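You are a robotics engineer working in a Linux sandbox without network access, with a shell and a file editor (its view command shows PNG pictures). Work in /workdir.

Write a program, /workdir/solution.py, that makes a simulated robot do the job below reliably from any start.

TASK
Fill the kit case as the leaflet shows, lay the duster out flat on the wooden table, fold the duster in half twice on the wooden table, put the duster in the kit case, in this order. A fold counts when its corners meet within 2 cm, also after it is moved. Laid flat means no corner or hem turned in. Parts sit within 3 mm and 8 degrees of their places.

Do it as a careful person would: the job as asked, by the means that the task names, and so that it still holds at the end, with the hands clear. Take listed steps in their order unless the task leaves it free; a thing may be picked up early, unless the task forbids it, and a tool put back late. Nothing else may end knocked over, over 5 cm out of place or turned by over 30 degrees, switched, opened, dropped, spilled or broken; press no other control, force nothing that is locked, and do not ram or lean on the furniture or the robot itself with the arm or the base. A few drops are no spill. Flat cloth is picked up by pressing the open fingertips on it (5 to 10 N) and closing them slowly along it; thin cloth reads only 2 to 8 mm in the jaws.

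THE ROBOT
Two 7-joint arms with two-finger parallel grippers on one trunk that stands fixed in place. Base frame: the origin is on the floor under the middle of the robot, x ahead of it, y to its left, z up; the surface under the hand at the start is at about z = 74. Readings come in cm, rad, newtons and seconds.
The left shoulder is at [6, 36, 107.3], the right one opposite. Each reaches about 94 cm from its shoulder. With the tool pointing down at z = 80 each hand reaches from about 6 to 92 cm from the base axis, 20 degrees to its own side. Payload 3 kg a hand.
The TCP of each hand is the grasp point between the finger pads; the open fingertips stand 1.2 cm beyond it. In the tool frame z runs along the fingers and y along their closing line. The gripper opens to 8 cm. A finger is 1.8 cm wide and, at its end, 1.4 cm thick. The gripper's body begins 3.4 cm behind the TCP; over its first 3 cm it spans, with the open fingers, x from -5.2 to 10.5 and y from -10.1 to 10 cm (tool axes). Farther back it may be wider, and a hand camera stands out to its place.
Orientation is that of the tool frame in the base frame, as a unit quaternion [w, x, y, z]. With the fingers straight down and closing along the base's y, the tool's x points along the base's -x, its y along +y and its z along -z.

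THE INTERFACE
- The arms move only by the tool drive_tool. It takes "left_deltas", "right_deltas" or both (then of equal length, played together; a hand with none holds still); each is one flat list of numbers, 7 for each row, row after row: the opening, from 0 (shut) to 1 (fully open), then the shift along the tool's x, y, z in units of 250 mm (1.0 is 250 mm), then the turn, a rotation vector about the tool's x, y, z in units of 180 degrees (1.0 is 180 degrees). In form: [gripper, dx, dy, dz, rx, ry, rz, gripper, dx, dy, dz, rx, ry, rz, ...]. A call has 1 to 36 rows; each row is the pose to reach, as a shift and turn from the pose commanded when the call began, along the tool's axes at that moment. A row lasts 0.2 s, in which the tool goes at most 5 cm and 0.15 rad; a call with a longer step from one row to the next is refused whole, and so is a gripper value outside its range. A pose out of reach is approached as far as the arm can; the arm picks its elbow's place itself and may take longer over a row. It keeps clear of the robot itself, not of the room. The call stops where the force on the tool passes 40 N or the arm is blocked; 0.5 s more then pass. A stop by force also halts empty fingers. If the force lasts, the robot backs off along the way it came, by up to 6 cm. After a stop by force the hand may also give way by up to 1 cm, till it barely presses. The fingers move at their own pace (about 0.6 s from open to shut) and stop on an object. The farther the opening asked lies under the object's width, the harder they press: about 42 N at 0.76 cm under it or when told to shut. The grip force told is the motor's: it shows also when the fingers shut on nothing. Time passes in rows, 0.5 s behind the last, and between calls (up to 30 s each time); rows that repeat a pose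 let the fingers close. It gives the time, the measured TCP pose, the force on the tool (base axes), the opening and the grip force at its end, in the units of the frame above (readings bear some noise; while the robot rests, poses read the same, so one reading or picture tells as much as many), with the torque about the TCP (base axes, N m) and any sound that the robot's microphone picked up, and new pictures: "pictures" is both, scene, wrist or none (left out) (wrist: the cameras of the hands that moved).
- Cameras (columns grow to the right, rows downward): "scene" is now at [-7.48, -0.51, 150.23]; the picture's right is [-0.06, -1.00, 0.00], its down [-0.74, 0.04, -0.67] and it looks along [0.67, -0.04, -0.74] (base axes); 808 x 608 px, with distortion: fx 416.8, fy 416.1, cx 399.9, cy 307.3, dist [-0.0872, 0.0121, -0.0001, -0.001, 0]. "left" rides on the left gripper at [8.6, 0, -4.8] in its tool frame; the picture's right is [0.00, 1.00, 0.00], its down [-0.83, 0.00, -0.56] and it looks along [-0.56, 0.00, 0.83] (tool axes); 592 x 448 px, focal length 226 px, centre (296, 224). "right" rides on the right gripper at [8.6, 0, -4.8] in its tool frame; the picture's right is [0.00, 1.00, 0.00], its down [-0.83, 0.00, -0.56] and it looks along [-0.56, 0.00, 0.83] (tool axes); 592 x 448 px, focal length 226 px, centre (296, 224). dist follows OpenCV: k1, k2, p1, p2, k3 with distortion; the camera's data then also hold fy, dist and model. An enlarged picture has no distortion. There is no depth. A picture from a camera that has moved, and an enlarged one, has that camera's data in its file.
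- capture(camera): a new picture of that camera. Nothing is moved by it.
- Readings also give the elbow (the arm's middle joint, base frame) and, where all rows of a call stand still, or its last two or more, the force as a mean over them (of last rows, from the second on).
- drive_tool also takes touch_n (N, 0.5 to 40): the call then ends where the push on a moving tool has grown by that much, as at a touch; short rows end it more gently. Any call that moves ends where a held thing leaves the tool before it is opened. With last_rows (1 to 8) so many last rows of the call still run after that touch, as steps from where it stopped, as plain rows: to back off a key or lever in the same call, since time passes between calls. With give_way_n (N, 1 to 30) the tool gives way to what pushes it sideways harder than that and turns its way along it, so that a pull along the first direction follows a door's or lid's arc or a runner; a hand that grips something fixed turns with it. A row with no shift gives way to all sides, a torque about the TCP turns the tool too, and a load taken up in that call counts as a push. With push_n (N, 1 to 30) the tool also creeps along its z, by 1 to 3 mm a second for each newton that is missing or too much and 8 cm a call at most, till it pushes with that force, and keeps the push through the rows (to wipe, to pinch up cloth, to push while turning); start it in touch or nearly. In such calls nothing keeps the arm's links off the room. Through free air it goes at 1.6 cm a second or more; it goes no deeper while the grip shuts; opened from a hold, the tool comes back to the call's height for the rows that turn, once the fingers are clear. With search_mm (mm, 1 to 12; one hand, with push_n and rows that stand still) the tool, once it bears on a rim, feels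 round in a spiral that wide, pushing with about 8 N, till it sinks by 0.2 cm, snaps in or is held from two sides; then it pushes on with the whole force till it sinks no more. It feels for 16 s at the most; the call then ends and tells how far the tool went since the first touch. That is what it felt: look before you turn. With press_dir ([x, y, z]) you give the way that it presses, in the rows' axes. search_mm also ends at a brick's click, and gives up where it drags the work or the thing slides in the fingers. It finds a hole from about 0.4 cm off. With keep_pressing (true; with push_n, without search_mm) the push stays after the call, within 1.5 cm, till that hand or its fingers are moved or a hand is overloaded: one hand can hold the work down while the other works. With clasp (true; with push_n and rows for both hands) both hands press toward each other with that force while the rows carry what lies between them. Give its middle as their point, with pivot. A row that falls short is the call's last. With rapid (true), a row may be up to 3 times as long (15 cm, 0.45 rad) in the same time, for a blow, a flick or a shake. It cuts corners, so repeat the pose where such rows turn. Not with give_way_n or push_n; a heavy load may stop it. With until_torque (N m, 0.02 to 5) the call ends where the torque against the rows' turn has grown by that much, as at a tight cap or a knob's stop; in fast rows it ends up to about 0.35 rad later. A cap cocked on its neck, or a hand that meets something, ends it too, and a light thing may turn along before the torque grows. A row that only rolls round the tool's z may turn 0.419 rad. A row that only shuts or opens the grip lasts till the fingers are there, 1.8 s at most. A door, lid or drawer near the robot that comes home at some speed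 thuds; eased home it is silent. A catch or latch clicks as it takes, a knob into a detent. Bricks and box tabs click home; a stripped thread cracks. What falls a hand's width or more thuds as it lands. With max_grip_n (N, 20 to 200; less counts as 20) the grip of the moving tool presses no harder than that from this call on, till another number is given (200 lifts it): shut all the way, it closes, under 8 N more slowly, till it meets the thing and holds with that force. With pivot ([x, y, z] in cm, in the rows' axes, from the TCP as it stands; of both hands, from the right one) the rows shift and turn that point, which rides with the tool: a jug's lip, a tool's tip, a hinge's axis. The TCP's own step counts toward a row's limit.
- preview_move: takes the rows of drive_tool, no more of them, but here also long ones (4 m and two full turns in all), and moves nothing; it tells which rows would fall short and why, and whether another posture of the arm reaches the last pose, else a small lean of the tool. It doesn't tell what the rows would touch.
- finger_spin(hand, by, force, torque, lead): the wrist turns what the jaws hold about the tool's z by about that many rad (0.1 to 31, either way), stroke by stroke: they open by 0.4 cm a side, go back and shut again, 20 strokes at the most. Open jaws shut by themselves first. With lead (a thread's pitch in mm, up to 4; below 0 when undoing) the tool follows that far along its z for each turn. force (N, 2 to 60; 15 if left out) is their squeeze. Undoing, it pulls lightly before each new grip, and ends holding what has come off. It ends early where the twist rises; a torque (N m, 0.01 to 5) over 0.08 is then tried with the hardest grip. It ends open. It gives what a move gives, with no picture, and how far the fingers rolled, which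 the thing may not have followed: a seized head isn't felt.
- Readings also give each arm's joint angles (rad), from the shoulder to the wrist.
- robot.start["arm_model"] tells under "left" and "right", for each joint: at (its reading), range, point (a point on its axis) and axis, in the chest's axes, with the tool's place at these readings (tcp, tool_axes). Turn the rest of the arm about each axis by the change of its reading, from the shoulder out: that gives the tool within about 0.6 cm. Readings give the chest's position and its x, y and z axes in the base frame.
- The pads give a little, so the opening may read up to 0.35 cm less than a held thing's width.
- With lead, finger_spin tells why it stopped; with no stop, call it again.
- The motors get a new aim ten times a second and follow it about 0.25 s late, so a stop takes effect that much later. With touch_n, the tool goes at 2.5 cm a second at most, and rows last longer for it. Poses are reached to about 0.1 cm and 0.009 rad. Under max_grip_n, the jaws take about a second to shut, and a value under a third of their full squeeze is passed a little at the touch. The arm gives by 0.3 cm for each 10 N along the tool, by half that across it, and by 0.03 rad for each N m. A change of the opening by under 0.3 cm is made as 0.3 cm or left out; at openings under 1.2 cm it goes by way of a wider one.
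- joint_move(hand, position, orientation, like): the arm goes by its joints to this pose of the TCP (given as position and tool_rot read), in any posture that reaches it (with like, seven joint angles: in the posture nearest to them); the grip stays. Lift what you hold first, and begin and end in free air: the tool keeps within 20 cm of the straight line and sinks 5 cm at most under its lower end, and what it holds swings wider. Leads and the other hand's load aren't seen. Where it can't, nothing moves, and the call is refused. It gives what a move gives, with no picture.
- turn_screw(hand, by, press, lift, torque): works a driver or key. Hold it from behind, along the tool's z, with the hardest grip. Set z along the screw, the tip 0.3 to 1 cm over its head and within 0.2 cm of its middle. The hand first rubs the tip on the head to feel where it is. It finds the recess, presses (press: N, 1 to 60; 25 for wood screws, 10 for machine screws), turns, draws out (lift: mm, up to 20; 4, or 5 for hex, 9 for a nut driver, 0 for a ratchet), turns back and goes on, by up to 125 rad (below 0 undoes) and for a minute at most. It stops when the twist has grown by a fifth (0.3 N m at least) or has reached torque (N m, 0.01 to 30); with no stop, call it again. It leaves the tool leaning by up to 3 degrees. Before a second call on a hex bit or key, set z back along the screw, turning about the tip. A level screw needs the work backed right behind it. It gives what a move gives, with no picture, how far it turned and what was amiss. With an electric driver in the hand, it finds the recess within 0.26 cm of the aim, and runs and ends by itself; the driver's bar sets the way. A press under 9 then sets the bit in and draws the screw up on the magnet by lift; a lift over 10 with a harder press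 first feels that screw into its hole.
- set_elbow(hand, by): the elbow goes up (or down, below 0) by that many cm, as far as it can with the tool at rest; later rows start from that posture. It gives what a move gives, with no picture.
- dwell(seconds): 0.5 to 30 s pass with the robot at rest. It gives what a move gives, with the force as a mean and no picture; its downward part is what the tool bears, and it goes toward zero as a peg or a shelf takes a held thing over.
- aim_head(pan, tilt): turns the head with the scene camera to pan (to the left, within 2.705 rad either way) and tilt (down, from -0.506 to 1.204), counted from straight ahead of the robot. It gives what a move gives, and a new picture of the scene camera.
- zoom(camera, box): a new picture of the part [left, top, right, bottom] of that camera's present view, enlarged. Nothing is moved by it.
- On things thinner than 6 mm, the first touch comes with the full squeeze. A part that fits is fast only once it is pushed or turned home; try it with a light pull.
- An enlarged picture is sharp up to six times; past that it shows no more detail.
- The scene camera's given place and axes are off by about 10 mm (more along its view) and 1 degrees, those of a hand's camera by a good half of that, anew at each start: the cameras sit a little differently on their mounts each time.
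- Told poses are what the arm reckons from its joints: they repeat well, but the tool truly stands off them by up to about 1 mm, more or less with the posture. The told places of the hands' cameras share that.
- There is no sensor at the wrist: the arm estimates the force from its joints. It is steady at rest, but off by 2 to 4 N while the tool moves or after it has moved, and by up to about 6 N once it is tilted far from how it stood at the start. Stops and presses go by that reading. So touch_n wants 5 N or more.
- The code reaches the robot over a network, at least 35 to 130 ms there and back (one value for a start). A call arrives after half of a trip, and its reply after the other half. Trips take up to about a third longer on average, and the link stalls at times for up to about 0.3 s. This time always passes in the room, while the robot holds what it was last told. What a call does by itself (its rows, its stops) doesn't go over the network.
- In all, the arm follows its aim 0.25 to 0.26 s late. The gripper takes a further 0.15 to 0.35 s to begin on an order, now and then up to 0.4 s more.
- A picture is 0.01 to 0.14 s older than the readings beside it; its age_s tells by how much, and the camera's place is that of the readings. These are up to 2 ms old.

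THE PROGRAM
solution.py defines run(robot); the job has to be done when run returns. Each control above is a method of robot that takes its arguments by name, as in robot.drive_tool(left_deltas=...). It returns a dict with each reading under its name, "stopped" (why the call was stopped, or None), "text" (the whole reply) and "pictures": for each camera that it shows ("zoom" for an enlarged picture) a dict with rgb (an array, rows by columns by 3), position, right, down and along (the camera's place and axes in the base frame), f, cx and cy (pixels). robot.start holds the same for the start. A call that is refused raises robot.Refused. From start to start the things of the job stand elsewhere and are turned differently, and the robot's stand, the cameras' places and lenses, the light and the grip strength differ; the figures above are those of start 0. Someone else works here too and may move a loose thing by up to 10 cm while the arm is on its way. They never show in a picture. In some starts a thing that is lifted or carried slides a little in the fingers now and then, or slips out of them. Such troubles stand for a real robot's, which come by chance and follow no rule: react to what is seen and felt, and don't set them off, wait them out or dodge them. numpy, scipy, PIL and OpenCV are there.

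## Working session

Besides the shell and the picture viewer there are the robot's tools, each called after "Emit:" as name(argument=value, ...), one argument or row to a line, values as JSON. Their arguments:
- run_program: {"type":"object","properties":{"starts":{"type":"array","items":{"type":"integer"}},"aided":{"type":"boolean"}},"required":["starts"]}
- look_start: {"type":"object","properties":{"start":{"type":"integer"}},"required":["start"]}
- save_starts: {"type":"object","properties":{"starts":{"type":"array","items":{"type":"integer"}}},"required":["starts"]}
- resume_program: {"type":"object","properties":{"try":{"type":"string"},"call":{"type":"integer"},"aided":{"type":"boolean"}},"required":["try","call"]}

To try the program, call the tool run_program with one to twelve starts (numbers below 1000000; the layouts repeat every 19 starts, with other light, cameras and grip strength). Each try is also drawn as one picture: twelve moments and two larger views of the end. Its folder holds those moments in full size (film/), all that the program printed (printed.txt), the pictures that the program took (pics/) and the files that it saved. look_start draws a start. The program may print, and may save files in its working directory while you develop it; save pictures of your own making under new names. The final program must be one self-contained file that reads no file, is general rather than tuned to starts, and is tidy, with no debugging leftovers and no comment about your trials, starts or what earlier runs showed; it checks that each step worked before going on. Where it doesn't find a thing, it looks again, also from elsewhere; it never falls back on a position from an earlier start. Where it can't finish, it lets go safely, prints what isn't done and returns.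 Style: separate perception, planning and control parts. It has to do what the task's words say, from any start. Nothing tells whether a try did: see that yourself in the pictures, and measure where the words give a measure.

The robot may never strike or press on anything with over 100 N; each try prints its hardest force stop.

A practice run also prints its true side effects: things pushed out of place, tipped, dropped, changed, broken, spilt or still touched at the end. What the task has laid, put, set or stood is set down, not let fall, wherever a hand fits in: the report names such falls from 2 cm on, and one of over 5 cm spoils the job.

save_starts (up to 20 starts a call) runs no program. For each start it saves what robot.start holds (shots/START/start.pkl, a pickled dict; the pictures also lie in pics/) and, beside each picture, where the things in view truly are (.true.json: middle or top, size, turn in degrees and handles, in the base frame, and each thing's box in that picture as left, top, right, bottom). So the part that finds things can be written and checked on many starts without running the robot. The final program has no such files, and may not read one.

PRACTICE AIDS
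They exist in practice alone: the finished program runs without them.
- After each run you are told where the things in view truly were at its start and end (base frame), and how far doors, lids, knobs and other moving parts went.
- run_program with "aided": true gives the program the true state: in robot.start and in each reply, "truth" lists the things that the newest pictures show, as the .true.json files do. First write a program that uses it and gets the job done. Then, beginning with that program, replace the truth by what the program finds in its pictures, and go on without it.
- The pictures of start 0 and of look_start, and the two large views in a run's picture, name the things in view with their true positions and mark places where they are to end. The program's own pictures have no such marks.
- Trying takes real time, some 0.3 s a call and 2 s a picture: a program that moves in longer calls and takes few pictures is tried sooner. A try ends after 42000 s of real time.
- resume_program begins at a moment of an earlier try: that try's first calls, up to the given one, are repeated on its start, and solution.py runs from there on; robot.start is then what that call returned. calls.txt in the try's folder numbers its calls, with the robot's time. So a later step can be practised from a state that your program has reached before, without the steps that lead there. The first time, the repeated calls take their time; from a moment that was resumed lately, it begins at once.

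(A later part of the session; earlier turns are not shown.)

```bash
cd /workdir; for s in 205 207 193; do echo == $s; grep -E "^FOLDED|^SCOOP|PREVIEW|STOP|REFUSED" runs/077_start$s/log.txt | tail -22 | cut -c1-250; done
```

```text
== 205
   #352 t=566.2 r10 {'touch_n': 5} r [ 33.25 -17.87  75.42] a=[69 12  0] F=[-1 -2  2] w=7.48 e=-4 STOP in row 8 (right hand): the force on the tool changed by as much as was asked; the commanded pose now l
   #357 t=583.7 r21 {'touch_n': 6} l [ 37.94  21.53 110.57] a=[-119    0    0] F=[ 0  1 -1] w=0.24 e=-4 | r [ 37.98 -11.54 110.62] a=[103  12   0] F=[-1  3  1] w=0.34 e=3 STOP in row 11 (right hand): the force on the tool changed by as much as was as
   #395 t=647.3 r10 {'touch_n': 5} l [31.23 11.81 75.38] a=[-29  12   0] F=[2 3 1] w=7.51 e=4 STOP in row 9 (left hand): the force on the tool changed by as much as was asked; the commanded pose now li
   #399 t=660.2 r22 {'touch_n': 6} l [ 37.95  19.49 109.75] a=[-70  12   0] F=[ 0 -3 -1] w=0.2 e=-4 | r [ 38.05  -9.48 109.75] a=[-61 -12   0] F=[0 2 1] w=0.34 e=3 STOP in row 7 (right hand): the force on the tool changed by as much as was asked; the
   #438 t=726.3 r10 {'touch_n': 5} l [29.97 15.36 75.43] a=[-38  12   0] F=[1 3 1] w=7.48 e=2 STOP in row 9 (left hand): the force on the tool passed its limit at 40 N (the readings are from after the 
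   #442 t=736.8 r24 {'touch_n': 6} l [ 37.97  19.88 110.24] a=[-103   12    0] F=[ 0 -1  1] w=0.2 e=0 | r [ 37.99  -9.93 110.21] a=[-60   0   0] F=[-1  4  5] w=0.24 e=6 STOP in row 8 (left hand): the force on the tool changed by as much as was asked;
FOLDED fold2 [16.4 33.4 16.6 33.4] 557 slant 1.5 [[31.4, 21.4], [32.2, -12.0]]
FOLDED fold2 [16.4 33.8 16.4 33.7] 560 slant -20.6 [[35.5, 19.5], [23.5, -12.0]]
FOLDED fold2 [16.4 33.4 16.5 33.5] 557 slant -21.2 [[35.7, 19.3], [23.4, -11.9]]
FOLDED fold2 [16.5 33.2 16.6 33.3] 555 slant -21.3 [[35.6, 19.1], [23.4, -11.9]]
FOLDED fold2 [16.5 33.2 16.6 33.3] 554 slant -21.2 [[35.6, 19.1], [23.4, -11.9]]
FOLDED fold2 [16.5 33.1 16.6 33.2] 553 slant -21.3 [[35.6, 19.0], [23.4, -11.9]]
   #585 t=934.7 r10 {'touch_n': 5} l [49.25 12.11 75.22] a=[24  0  0] F=[0 2 0] w=7.51 e=2 STOP in row 9 (left hand): the force on the tool changed by as much as was asked; the commanded pose now li
   #586 t=936.8 r10 {'touch_n': 5} r [ 38.1  -15.66  75.44] a=[117  12   0] F=[-1 -2  2] w=7.51 e=-7 STOP in row 8 (right hand): the force on the tool changed by as much as was asked; the commanded pose now l
   #590 t=945.6 r18 {'touch_n': 6} l [ 38.05  20.13 110.15] a=[45  0  0] F=[ 2 -4 -3] w=0.27 e=-4 | r [ 38.02 -10.07 110.28] a=[139  12   0] F=[-2  6  4] w=0.31 e=6 STOP in row 3 (left hand): the force on the tool changed by as much as was asked; the
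   #605 t=977.9 r10 {'touch_n': 5} l [58.63 18.85 75.36] a=[ 30 -12   0] F=[-2  2  4] w=7.51 e=1 STOP in row 10 (left hand): the force on the tool changed by as much as was asked; the commanded pose now l
   #610 t=989.4 r20 {'touch_n': 6} l [ 38.02  19.34 110.05] a=[ 34 -12   0] F=[ 0 -3  0] w=0.17 e=-4 | r [ 37.99  -9.3  110.05] a=[-35   0   0] F=[-4  2  1] w=0.37 e=2 STOP in row 3 (right hand): the force on the tool changed by as much as was asked;
   #625 t=1018.1 r10 {'touch_n': 5} r [ 59.09 -10.2   75.54] a=[-37 -12   0] F=[-3  0  2] w=7.55 e=-2 STOP in row 7 (right hand): the force on the tool changed by as much as was asked; the commanded pose now l
   #629 t=1027.8 r20 {'touch_n': 6} l [ 38.    19.22 109.78] a=[ 31 -12   0] F=[ 2 -4  0] w=0.31 e=2 | r [ 37.9   -9.09 109.75] a=[-38 -12   0] F=[-2  6  1] w=0.34 e=3 STOP in row 3 (left hand): the force on the tool changed by as much as was asked; 
   #645 t=1052.1 r10 {'touch_n': 5} l [49.01 19.01 75.36] a=[-47  12   0] F=[2 1 0] w=7.51 e=-6 STOP in row 10 (left hand): the force on the tool changed by as much as was asked; the commanded pose now l
   #664 t=1087.6 r10 {'touch_n': 5} l [47.65 31.88 75.61] a=[-49  12   0] F=[3 3 2] w=7.51 e=-6 STOP in row 7 (left hand): the force on the tool changed by as much as was asked; the commanded pose now li
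   #668 t=1097.0 r18 {'touch_n': 6} l [ 47.25  16.49 111.48] a=[-50  12   0] F=[0 0 1] w=0.27 e=2 | r [ 47.2  -16.6  111.45] a=[46  0  0] F=[-1  3  1] w=0.37 e=5 STOP in row 6 (right hand): the force on the tool changed by as much as was asked; the c
== 207
   #422 t=635.4 r10 {'touch_n': 5} l [37.36  8.32 75.59] a=[-72  12   0] F=[0 0 2] w=7.47 e=9 STOP in row 7 (left hand): the force on the tool changed by as much as was asked; the commanded pose now li
   #426 t=648.2 r21 {'touch_n': 6} l [ 43.14  14.28 110.38] a=[-53  12   0] F=[ 1 -3 -1] w=0.22 e=-5 | r [ 43.25 -14.28 110.2 ] a=[38 24  0] F=[ 0  4 -1] w=0.47 e=1 STOP in row 4 (left hand): the force on the tool changed by as much as was asked; the
   #440 t=670.4 r10 {'touch_n': 5} l [32.77 10.96 75.55] a=[-62  12   0] F=[1 1 2] w=7.5 e=8 STOP in row 7 (left hand): the force on the tool changed by as much as was asked; the commanded pose now li
   #441 t=672.4 r10 {'touch_n': 5} r [ 31.15 -16.3   75.57] a=[55 12  0] F=[ 1 -2  0] w=7.5 e=-4 STOP in row 7 (right hand): the force on the tool changed by as much as was asked; the commanded pose now l
   #445 t=690.2 r21 {'touch_n': 6} l [ 42.23  15.   111.24] a=[-59  12   0] F=[0 0 0] w=0.31 e=-6 | r [ 42.23 -15.   111.35] a=[59 12  0] F=[2 2 0] w=0.84 e=3 STOP in row 6 (right hand): the force on the tool changed by as much as was asked; the comm
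   #459 t=712.9 r10 {'touch_n': 5} l [31.55 12.73 75.54] a=[-42  12   0] F=[0 1 1] w=7.5 e=7 STOP in row 8 (left hand): the force on the tool changed by as much as was asked; the commanded pose now li
   #460 t=715.0 r10 {'touch_n': 5} r [ 30.52 -13.66  75.39] a=[52 12  0] F=[ 2 -1  0] w=7.5 e=-4 STOP in row 8 (right hand): the force on the tool changed by as much as was asked; the commanded pose now l
   #464 t=723.6 r21 {'touch_n': 6} l [ 43.26  13.31 110.2 ] a=[-40  12   0] F=[ 0 -2  0] w=0.4 e=-4 | r [ 43.37 -13.43 110.11] a=[54 12  0] F=[ 2  4 -1] w=0.4 e=2 STOP in row 3 (left hand): the force on the tool changed by as much as was asked; the c
   #481 t=752.9 r10 {'touch_n': 5} l [ 30.8 -12.2  75.3] a=[-117    0    0] F=[ 1 -1  2] w=7.5 e=7 STOP in row 7 (left hand): the force on the tool changed by as much as was asked; the commanded pose now li
   #503 t=797.8 r21 {'touch_n': 6} l [ 47.61  12.98 111.22] a=[-68  12   0] F=[ 1 -2  0] w=0.53 e=-1 | r [ 47.43 -12.92 111.51] a=[-34   0   0] F=[2 4 0] w=0.87 e=4 STOP in row 6 (left hand): the force on the tool changed by as much as was asked; the
   #539 t=871.8 r21 {'touch_n': 6} l [ 47.5   14.1  111.59] a=[-7 12  0] F=[ 2 -2  0] w=0.43 e=-2 | r [ 47.41 -13.99 111.52] a=[44  0  0] F=[ 1  1 -1] w=0.43 e=4 STOP in row 7 (left hand): the force on the tool changed by as much as was asked; the co
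   #553 t=906.7 r10 {'touch_n': 5} r [49.18 -7.22 75.25] a=[-12   0   0] F=[2 1 1] w=7.47 e=-8 STOP in row 9 (right hand): the force on the tool changed by as much as was asked; the commanded pose now l
   #558 t=919.8 r20 {'touch_n': 6} l [ 38.25  17.62 110.51] a=[-147   12    0] F=[ 1 -5  1] w=0.47 e=-4 | r [ 38.29 -17.55 110.48] a=[-54   0   0] F=[3 4 0] w=0.19 e=7 STOP in row 12 (left hand): the force on the tool changed by as much as was asked;
   #573 t=956.9 r10 {'touch_n': 5} r [63.37 -8.3  75.25] a=[127   0   0] F=[0 0 2] w=7.5 e=-2 STOP in row 8 (right hand): the force on the tool changed by as much as was asked; the commanded pose now l
   #577 t=966.6 r20 {'touch_n': 6} l [ 38.23  15.05 110.14] a=[-136    0    0] F=[ 0 -4  1] w=0.78 e=-4 | r [ 38.35 -15.18 110.18] a=[122   0   0] F=[0 4 0] w=0.19 e=4 STOP in row 7 (left hand): the force on the tool changed by as much as was asked; 
   #591 t=995.1 r10 {'touch_n': 5} l [63.42 16.1  75.26] a=[-130    0    0] F=[0 0 2] w=7.47 e=4 STOP in row 9 (left hand): the force on the tool changed by as much as was asked; the commanded pose now li
   #592 t=997.5 r10 {'touch_n': 5} r [ 60.21 -12.45  75.26] a=[124   0   0] F=[0 0 0] w=7.5 e=-3 STOP in row 9 (right hand): the force on the tool changed by as much as was asked; the commanded pose now l
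   #600 t=1012.3 r10 {'touch_n': 5} l [63.5  16.23 75.26] a=[-130    0    0] F=[1 1 2] w=7.47 e=5 STOP in row 8 (left hand): the force on the tool changed by as much as was asked; the commanded pose now li
   #616 t=1043.8 r10 {'touch_n': 5} l [64.26 15.11 75.27] a=[-136    0    0] F=[1 0 2] w=7.5 e=6 STOP in row 9 (left hand): the force on the tool changed by as much as was asked; the commanded pose now li
   #624 t=1053.4 r10 {'touch_n': 5} l [64.21 15.11 75.24] a=[-136    0    0] F=[1 1 2] w=7.53 e=6 STOP in row 9 (left hand): the force on the tool changed by as much as was asked; the commanded pose now li
   #659 t=1115.5 r10 {'touch_n': 5} l [43.17 28.08 75.5 ] a=[-101   24    0] F=[0 1 1] w=7.5 e=6 STOP in row 9 (left hand): the force on the tool changed by as much as was asked; the commanded pose now li
   #663 t=1134.3 r20 {'touch_n': 6} l [ 47.39  16.55 111.62] a=[-101   24    0] F=[ 2 -3  0] w=0.28 e=-3 | r [ 47.53 -16.56 111.51] a=[124   0   0] F=[2 5 0] w=0.34 e=2 STOP in row 8 (left hand): the force on the tool changed by as much as was asked;
== 193
   #325 t=538.4 r10 {'touch_n': 5} r [44.   -9.54 75.56] a=[35 12  0] F=[-2  0  1] w=7.49 e=-4 STOP in row 7 (right hand): the force on the tool changed by as much as was asked; the commanded pose now l
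   #333 t=548.1 r10 {'touch_n': 5} r [44.   -9.6  75.55] a=[35 12  0] F=[-1  0  2] w=7.46 e=-4 STOP in row 7 (right hand): the force on the tool changed by as much as was asked; the commanded pose now l
   #348 t=572.0 r10 {'touch_n': 5} l [43.87 17.97 75.37] a=[-41  12   0] F=[-2  0  2] w=7.49 e=3 STOP in row 9 (left hand): the force on the tool changed by as much as was asked; the commanded pose now li
   #349 t=574.1 r10 {'touch_n': 5} r [46.43 -9.56 75.25] a=[64  0  0] F=[-1  0  0] w=7.49 e=-3 STOP in row 7 (right hand): the force on the tool changed by as much as was asked; the commanded pose now l
   #353 t=584.1 r20 {'touch_n': 6} l [ 56.81  20.99 111.38] a=[-46  12   0] F=[-3 -4  0] w=0.24 e=0 | r [ 56.77  -7.08 111.42] a=[59  0  0] F=[0 4 0] w=0.29 e=-1 STOP in row 3 (right hand): the force on the tool changed by as much as was asked; the c
   #401 t=659.1 r10 {'touch_n': 5} l [72.27 21.69 75.21] a=[49  0  0] F=[0 0 0] w=7.46 e=0 STOP in row 10 (left hand): the force on the tool changed by as much as was asked; the commanded pose now l
   #402 t=661.2 r10 {'touch_n': 5} r [73.1  -8.34 75.41] a=[-48   0   0] F=[0 0 1] w=7.49 e=-2 STOP in row 8 (right hand): the force on the tool changed by as much as was asked; the commanded pose now l
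   #406 t=675.7 r18 {'touch_n': 6} l [ 53.02  22.45 110.45] a=[47  0  0] F=[-1 -4  2] w=0.29 e=0 | r [ 52.82  -8.53 110.27] a=[-50   0   0] F=[0 4 0] w=0.29 e=0 STOP in row 4 (right hand): the force on the tool changed by as much as was asked; the co
   #455 t=749.9 r10 {'touch_n': 5} l [74.4  -9.08 75.34] a=[-43 -12   0] F=[-2  1  1] w=7.49 e=2 STOP in row 10 (left hand): the force on the tool changed by as much as was asked; the commanded pose now l
   #456 t=752.1 r10 {'touch_n': 5} r [46.3  -9.62 75.25] a=[49  0  0] F=[1 1 2] w=7.56 e=-4 STOP in row 8 (right hand): the force on the tool changed by as much as was asked; the commanded pose now l
   #460 t=763.5 r21 {'touch_n': 6} l [ 52.93  21.35 109.96] a=[ 46 -12   0] F=[-3 -3  1] w=1.03 e=-1 | r [ 52.93  -7.48 110.15] a=[137   0   0] F=[ 0  2 -2] w=0.24 e=0 STOP in row 4 (left hand): the force on the tool changed by as much as was asked; 
   #508 t=836.4 r10 {'touch_n': 5} l [73.55 -7.11 75.35] a=[-38 -12   0] F=[0 0 1] w=7.46 e=3 STOP in row 10 (left hand): the force on the tool changed by as much as was asked; the commanded pose now l
   #509 t=838.6 r10 {'touch_n': 5} r [43.39 -6.87 75.39] a=[29  0  0] F=[0 1 1] w=7.49 e=-5 STOP in row 8 (right hand): the force on the tool changed by as much as was asked; the commanded pose now l
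   #513 t=857.9 r18 {'touch_n': 6} l [ 53.08  22.54 110.34] a=[ 53 -12   0] F=[-1 -2  1] w=0.29 e=0 | r [ 52.86  -8.63 110.23] a=[119   0   0] F=[-1  4  1] w=0.26 e=0 STOP in row 4 (right hand): the force on the tool changed by as much as was asked; 
FOLDED fold2 [16.6 33.3 16.6 33.6] 560 slant 0.5 [[45.9, 22.9], [46.2, -10.6]]
FOLDED fold2 [16.6 33.7 16.6 33.3] 560 slant -10.5 [[43.7, 22.3], [37.5, -10.4]]
SCOOP fold2 True left 0.26
FOLDED stow [16.9 17.  16.8 16.7] 286 slant -13.0 [[45.5, 22.2], [41.4, 6.0]]
FOLDED stow [16.8 17.  16.5 16.8] 284 slant -0.8 [[37.8, 15.5], [36.9, -1.3]]
FOLDED stow [16.7 17.1 16.  16.8] 279 slant 0.0 [[37.7, 15.4], [36.9, -1.3]]
FOLDED stow [16.7 17.2 14.4 16.9] 265 slant -1.6 [[38.8, 15.6], [36.3, -1.1]]
   #671 t=1092.2 r10 {'touch_n': 5} l [51.53  0.51 75.21] a=[-45   0   0] F=[-1  0  3] w=7.49 e=5 STOP in row 9 (left hand): the force on the tool changed by as much as was asked; the commanded pose now li
```

```bash
cd /workdir; cat dev/strip.py | head -20; python3 dev/strip.py 077 165 8 192:7-22 193:17-23 198:6-11 203:14-18 207:7-10
```

```text
import glob,sys,cv2,numpy as np
# strip.py RUN size cols start:first-last ...
run,S,cols=sys.argv[1],int(sys.argv[2]),int(sys.argv[3]); ims=[]
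for a in sys.argv[4:]:
    st,r=a.split(':'); lo,hi=map(int,r.split('-'))
    for k in range(lo,hi+1):
        f=glob.glob(f'runs/{run}_start{st}/top_{k:02d}_*')
        if f: im=cv2.resize(cv2.imread(f[0]),(S,S),interpolation=cv2.INTER_AREA); cv2.putText(im,f"{st}/{f[0].split('top_')[1][:-4]}",(3,S-5),0,.45,(255,255,255),1); ims.append(im)
    while len(ims)%cols: ims.append(ims[0]*0)
cv2.imwrite('v/a.png',np.vstack([np.hstack(ims[k:k+cols]) for k in range(0,len(ims),cols)]))
```

View /workdir/v/a.png

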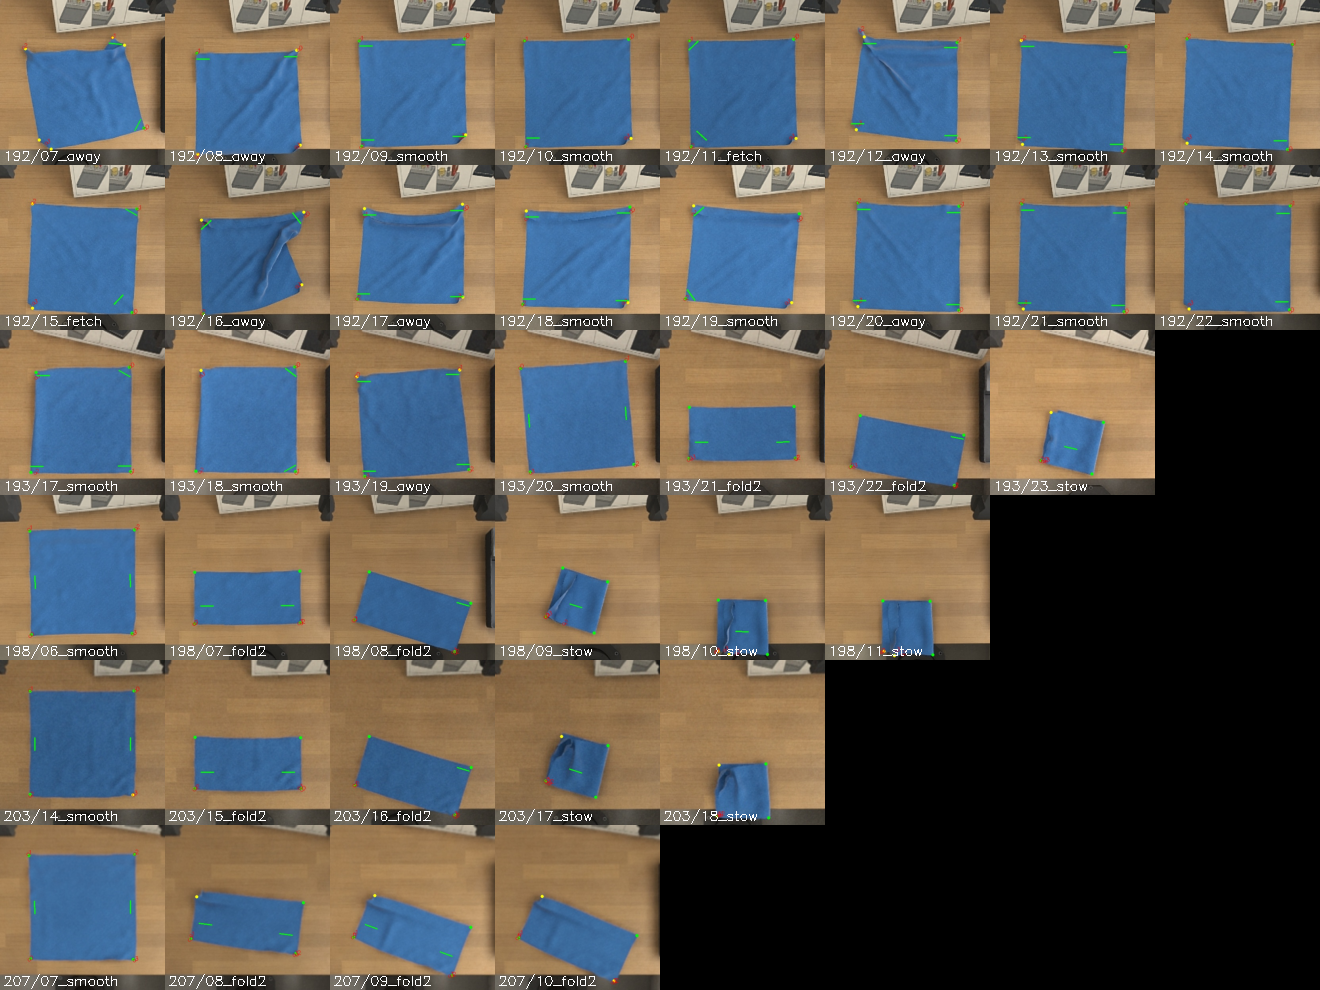

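```bash
cd /workdir; echo; L=runs/077_start207/log.txt; n=$(grep -n "^SCOOP" $L | head -1 | cut -d: -f1); sed -n "$((n-6)),$((n+1))p" $L | cut -c1-250; echo; L=runs/077_start205/log.txt; n=$(grep -n "^FOLDED" $L | sed -n 3p | cut -d: -f1); sed -n "$((n-8)),$((n-2))p" $L | cut -c1-280; echo; L=runs/077_start198/log.txt; n=$(grep -n "^SCOOP" $L | head -1 | cut -d: -f1); sed -n "$n,$((n+32))p" $L | grep -v "set_elbow" | cut -c1-210 | head -24
```

```text
   #343 t=572.6 r3  r [ 27.89 -57.48 113.96] a=[0 0 0] F=[ 0  2 -1] w=8.0 e=-9 
   PREVIEW left hand would fall short: row 2 (row 2: the arm would meet the other arm; short by 6.0 cm and 0.157 rad; no clear posture reaches the last pose from here; it does with the tool turned by [-0.436, 0.279, 0.0] rad about the base axes)
   PREVIEW left hand would fall short: row 2 (row 2: the arm would meet the other arm; short by 16.5 cm and 0.0 rad; no clear posture reaches the last pose from here; it does with the tool turned by [-0.436, 0.279, 0.0] rad about the base axes)
   #347 t=575.8 r11  l [ 34.    42.03 112.04] a=[0 0 0] F=[0 0 0] w=7.97 e=6 
   #348 t=576.9 joint_move left 0 
   PREVIEW left hand would fall short: row 3 (row 3: the arm would meet the other arm; short by 17.5 cm and 0.0 rad; no clear posture reaches the last pose from here; it does with the tool turned by [-0.436, 0.279, 0.0] rad about the base axes)
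SCOOP fold2 False left 7.97
REL scooped [37.7 10.1 74.1] [[-1.2, 0.7, 0.0], [-15.1, -29.2, 0.0], [-15.1, -30.0, -0.8]] max 33.7 top 77.1 [7.97, 8.0] call 350

   #518 t=859.9 r9  l [39.39 13.63 81.03] a=[-20   8   0] F=[0 2 1] w=3.03 e=-4 | r [ 30.29 -10.24  81.02] a=[-20  16   0] F=[-3  1  0] w=2.99 e=-3 
   #519 t=860.8 r1  l [39.4  13.84 78.82] a=[-20   8   0] F=[1 3 2] w=3.03 e=-4 | r [ 30.38 -10.24  78.96] a=[-20  16   0] F=[-1 -1  2] w=2.99 e=-5 
   #520 t=861.8 r2  l [39.28 13.8  76.4 ] a=[-21   8   0] F=[-2  2  1] w=3.03 e=-5 | r [ 30.46 -10.25  76.47] a=[-21  16   0] F=[ 0 -1  3] w=2.99 e=-6 
   #521 t=864.3 r10 {'push_n': 5.0, 'press_dir': [-0.20616461361529684, -0.0014270080093230463, 0.9758991245942712]} l [39.63 13.17 75.58] a=[-24   8   0] F=[-1  1  4] w=3.03 e=-5 | r [ 29.2  -10.24  76.02] a=[-24  16   0] F=[0 0 2] w=2.99 e=-6 
   #522 t=865.5 r3  l [39.58 13.15 80.78] a=[-25   8   0] F=[1 1 0] w=3.03 e=-3 | r [ 29.2  -10.29  80.99] a=[-24  16   0] F=[0 0 0] w=2.99 e=-3 
   #523 t=867.2 r2  l [39.68 13.04 88.07] a=[-25   8   0] F=[ 0  1 -1] w=3.03 e=0 | r [ 29.27 -10.24  88.03] a=[-24  16   0] F=[-4  2  1] w=2.99 e=6 
   #525 t=869.5 r8  l [ 40.12   5.05 116.03] a=[ 0 20  0] F=[0 2 1] w=7.99 e=2 | r [ 28.91 -36.9  110.03] a=[0 0 0] F=[-2 -1  1] w=7.96 e=5 

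SCOOP fold2 True left 0.24
REL scooped [37.3 23.3 74.1] [[0.0, 0.3, 0.1], [-8.2, -30.5, 3.8], [-8.3, -30.8, 4.2]] max 32.4 top 78.3 [0.24, 7.96] call 328
   #330 t=548.2 r24  r [ 42.63 -10.73  84.11] a=[163 -16   0] F=[ 0 -2 -2] w=4.95 e=6 
   #331 t=549.1 r2  r [ 42.6  -10.81  78.6 ] a=[162 -16   0] F=[ 1  0 -1] w=4.95 e=8 
   #332 t=550.2 r2  r [ 42.59 -10.85  76.07] a=[163 -16   0] F=[ 1 -1  0] w=4.95 e=9 
   #333 t=555.3 r11 {'push_n': 9.0, 'press_dir': [0.27834821674080845, -2.5997218297629798e-05, 0.9604802286155384], 'max_grip_n': 30} r [ 42.69 -10.66  75.6 ] a=[163 -16   0] F=[ 1  0 10] w=0.44 e=9 
   #334 t=556.5 r1 {'max_grip_n': 200} r [ 42.61 -10.88  75.77] a=[163 -16   0] F=[ 0  0 -2] w=0.37 e=9 
PINCH fold2 0.0 {'right': 0.37} [(5.0, 9.0, [163, -16, 0], 29, 0.639)]
   #335 t=560.1 r15  l [32.69  7.75 89.4 ] a=[-18  -8   2] F=[2 0 2] w=0.24 e=-1 | r [46.54  2.42 88.63] a=[164 -27   0] F=[ 0  1 -1] w=0.37 e=6 
REL carried [38.6 21.4 74.1] [[0.1, 0.2, 0.2], [-5.2, -13.8, 16.6], [-5.2, -14.0, 17.2]] max 22.8 top 91.3 [0.24, 0.37] call 336
REL top [38.6 21.4 74.1] [[0.1, 0.2, 0.2], [-5.2, -13.8, 16.6], [-5.1, -13.9, 17.2]] max 22.7 top 91.3 [0.24, 0.37] call 337
AIM True [37.37 23.38] [53.03 18.76] -> [38.62 21.15] [54.22 15.33]
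   #340 t=566.1 r17  l [37.87 19.16 76.74] a=[  1   0 -25] F=[-1 -2 -1] w=0.24 e=13 | r [51.   12.48 76.95] a=[160 -19   0] F=[ 1 -1  0] w=0.37 e=7 
REL carried [38.6 21.4 74.1] [[0.0, 0.3, 0.1], [0.1, -1.7, 3.6], [0.4, -1.5, 4.3]] max 4.6 top 78.4 [0.24, 0.37] call 341
   #342 t=568.9 r11  r [53.05 17.85 80.97] a=[159 -19 -15] F=[ 1 -1  0] w=2.97 e=6 
   #343 t=570.1 r2  r [53.01 17.8  88.06] a=[159 -19 -15] F=[ 1 -2  0] w=2.97 e=6 
   #345 t=576.3 r24  r [ 27.9  -42.02 113.87] a=[0 0 0] F=[1 1 0] w=2.97 e=-17 
   #346 t=578.4 r8  l [39.19 22.53 81.48] a=[  1   0 -25] F=[ 2  0 -2] w=3.1 e=8 
FOLD2 True
   #347 t=579.8 r2  l [39.14 22.56 87.97] a=[  1   0 -25] F=[0 0 0] w=3.1 e=7 
   #349 t=582.7 r7  l [ 34.06  42.03 111.91] a=[0 0 0] F=[3 0 0] w=3.1 e=24 
   #352 t=588.0 r13  r [ 55.78 -35.03 109.01] a=[-90   5   0] F=[ 2 -1 -1] w=8.01 e=1 
CASE True [ 49.86 -29.  ] 0.6 ([50.0, -29.0, 76.0], 0.0)
   #357 t=593.8 r13  l [ 45.08  12.37 116.04] a=[ 0 20  0] F=[ 0  0 -1] w=7.94 e=3 | r [ 34.19 -29.78 109.95] a=[0 0 0] F=[3 1 1] w=8.01 e=2 
```

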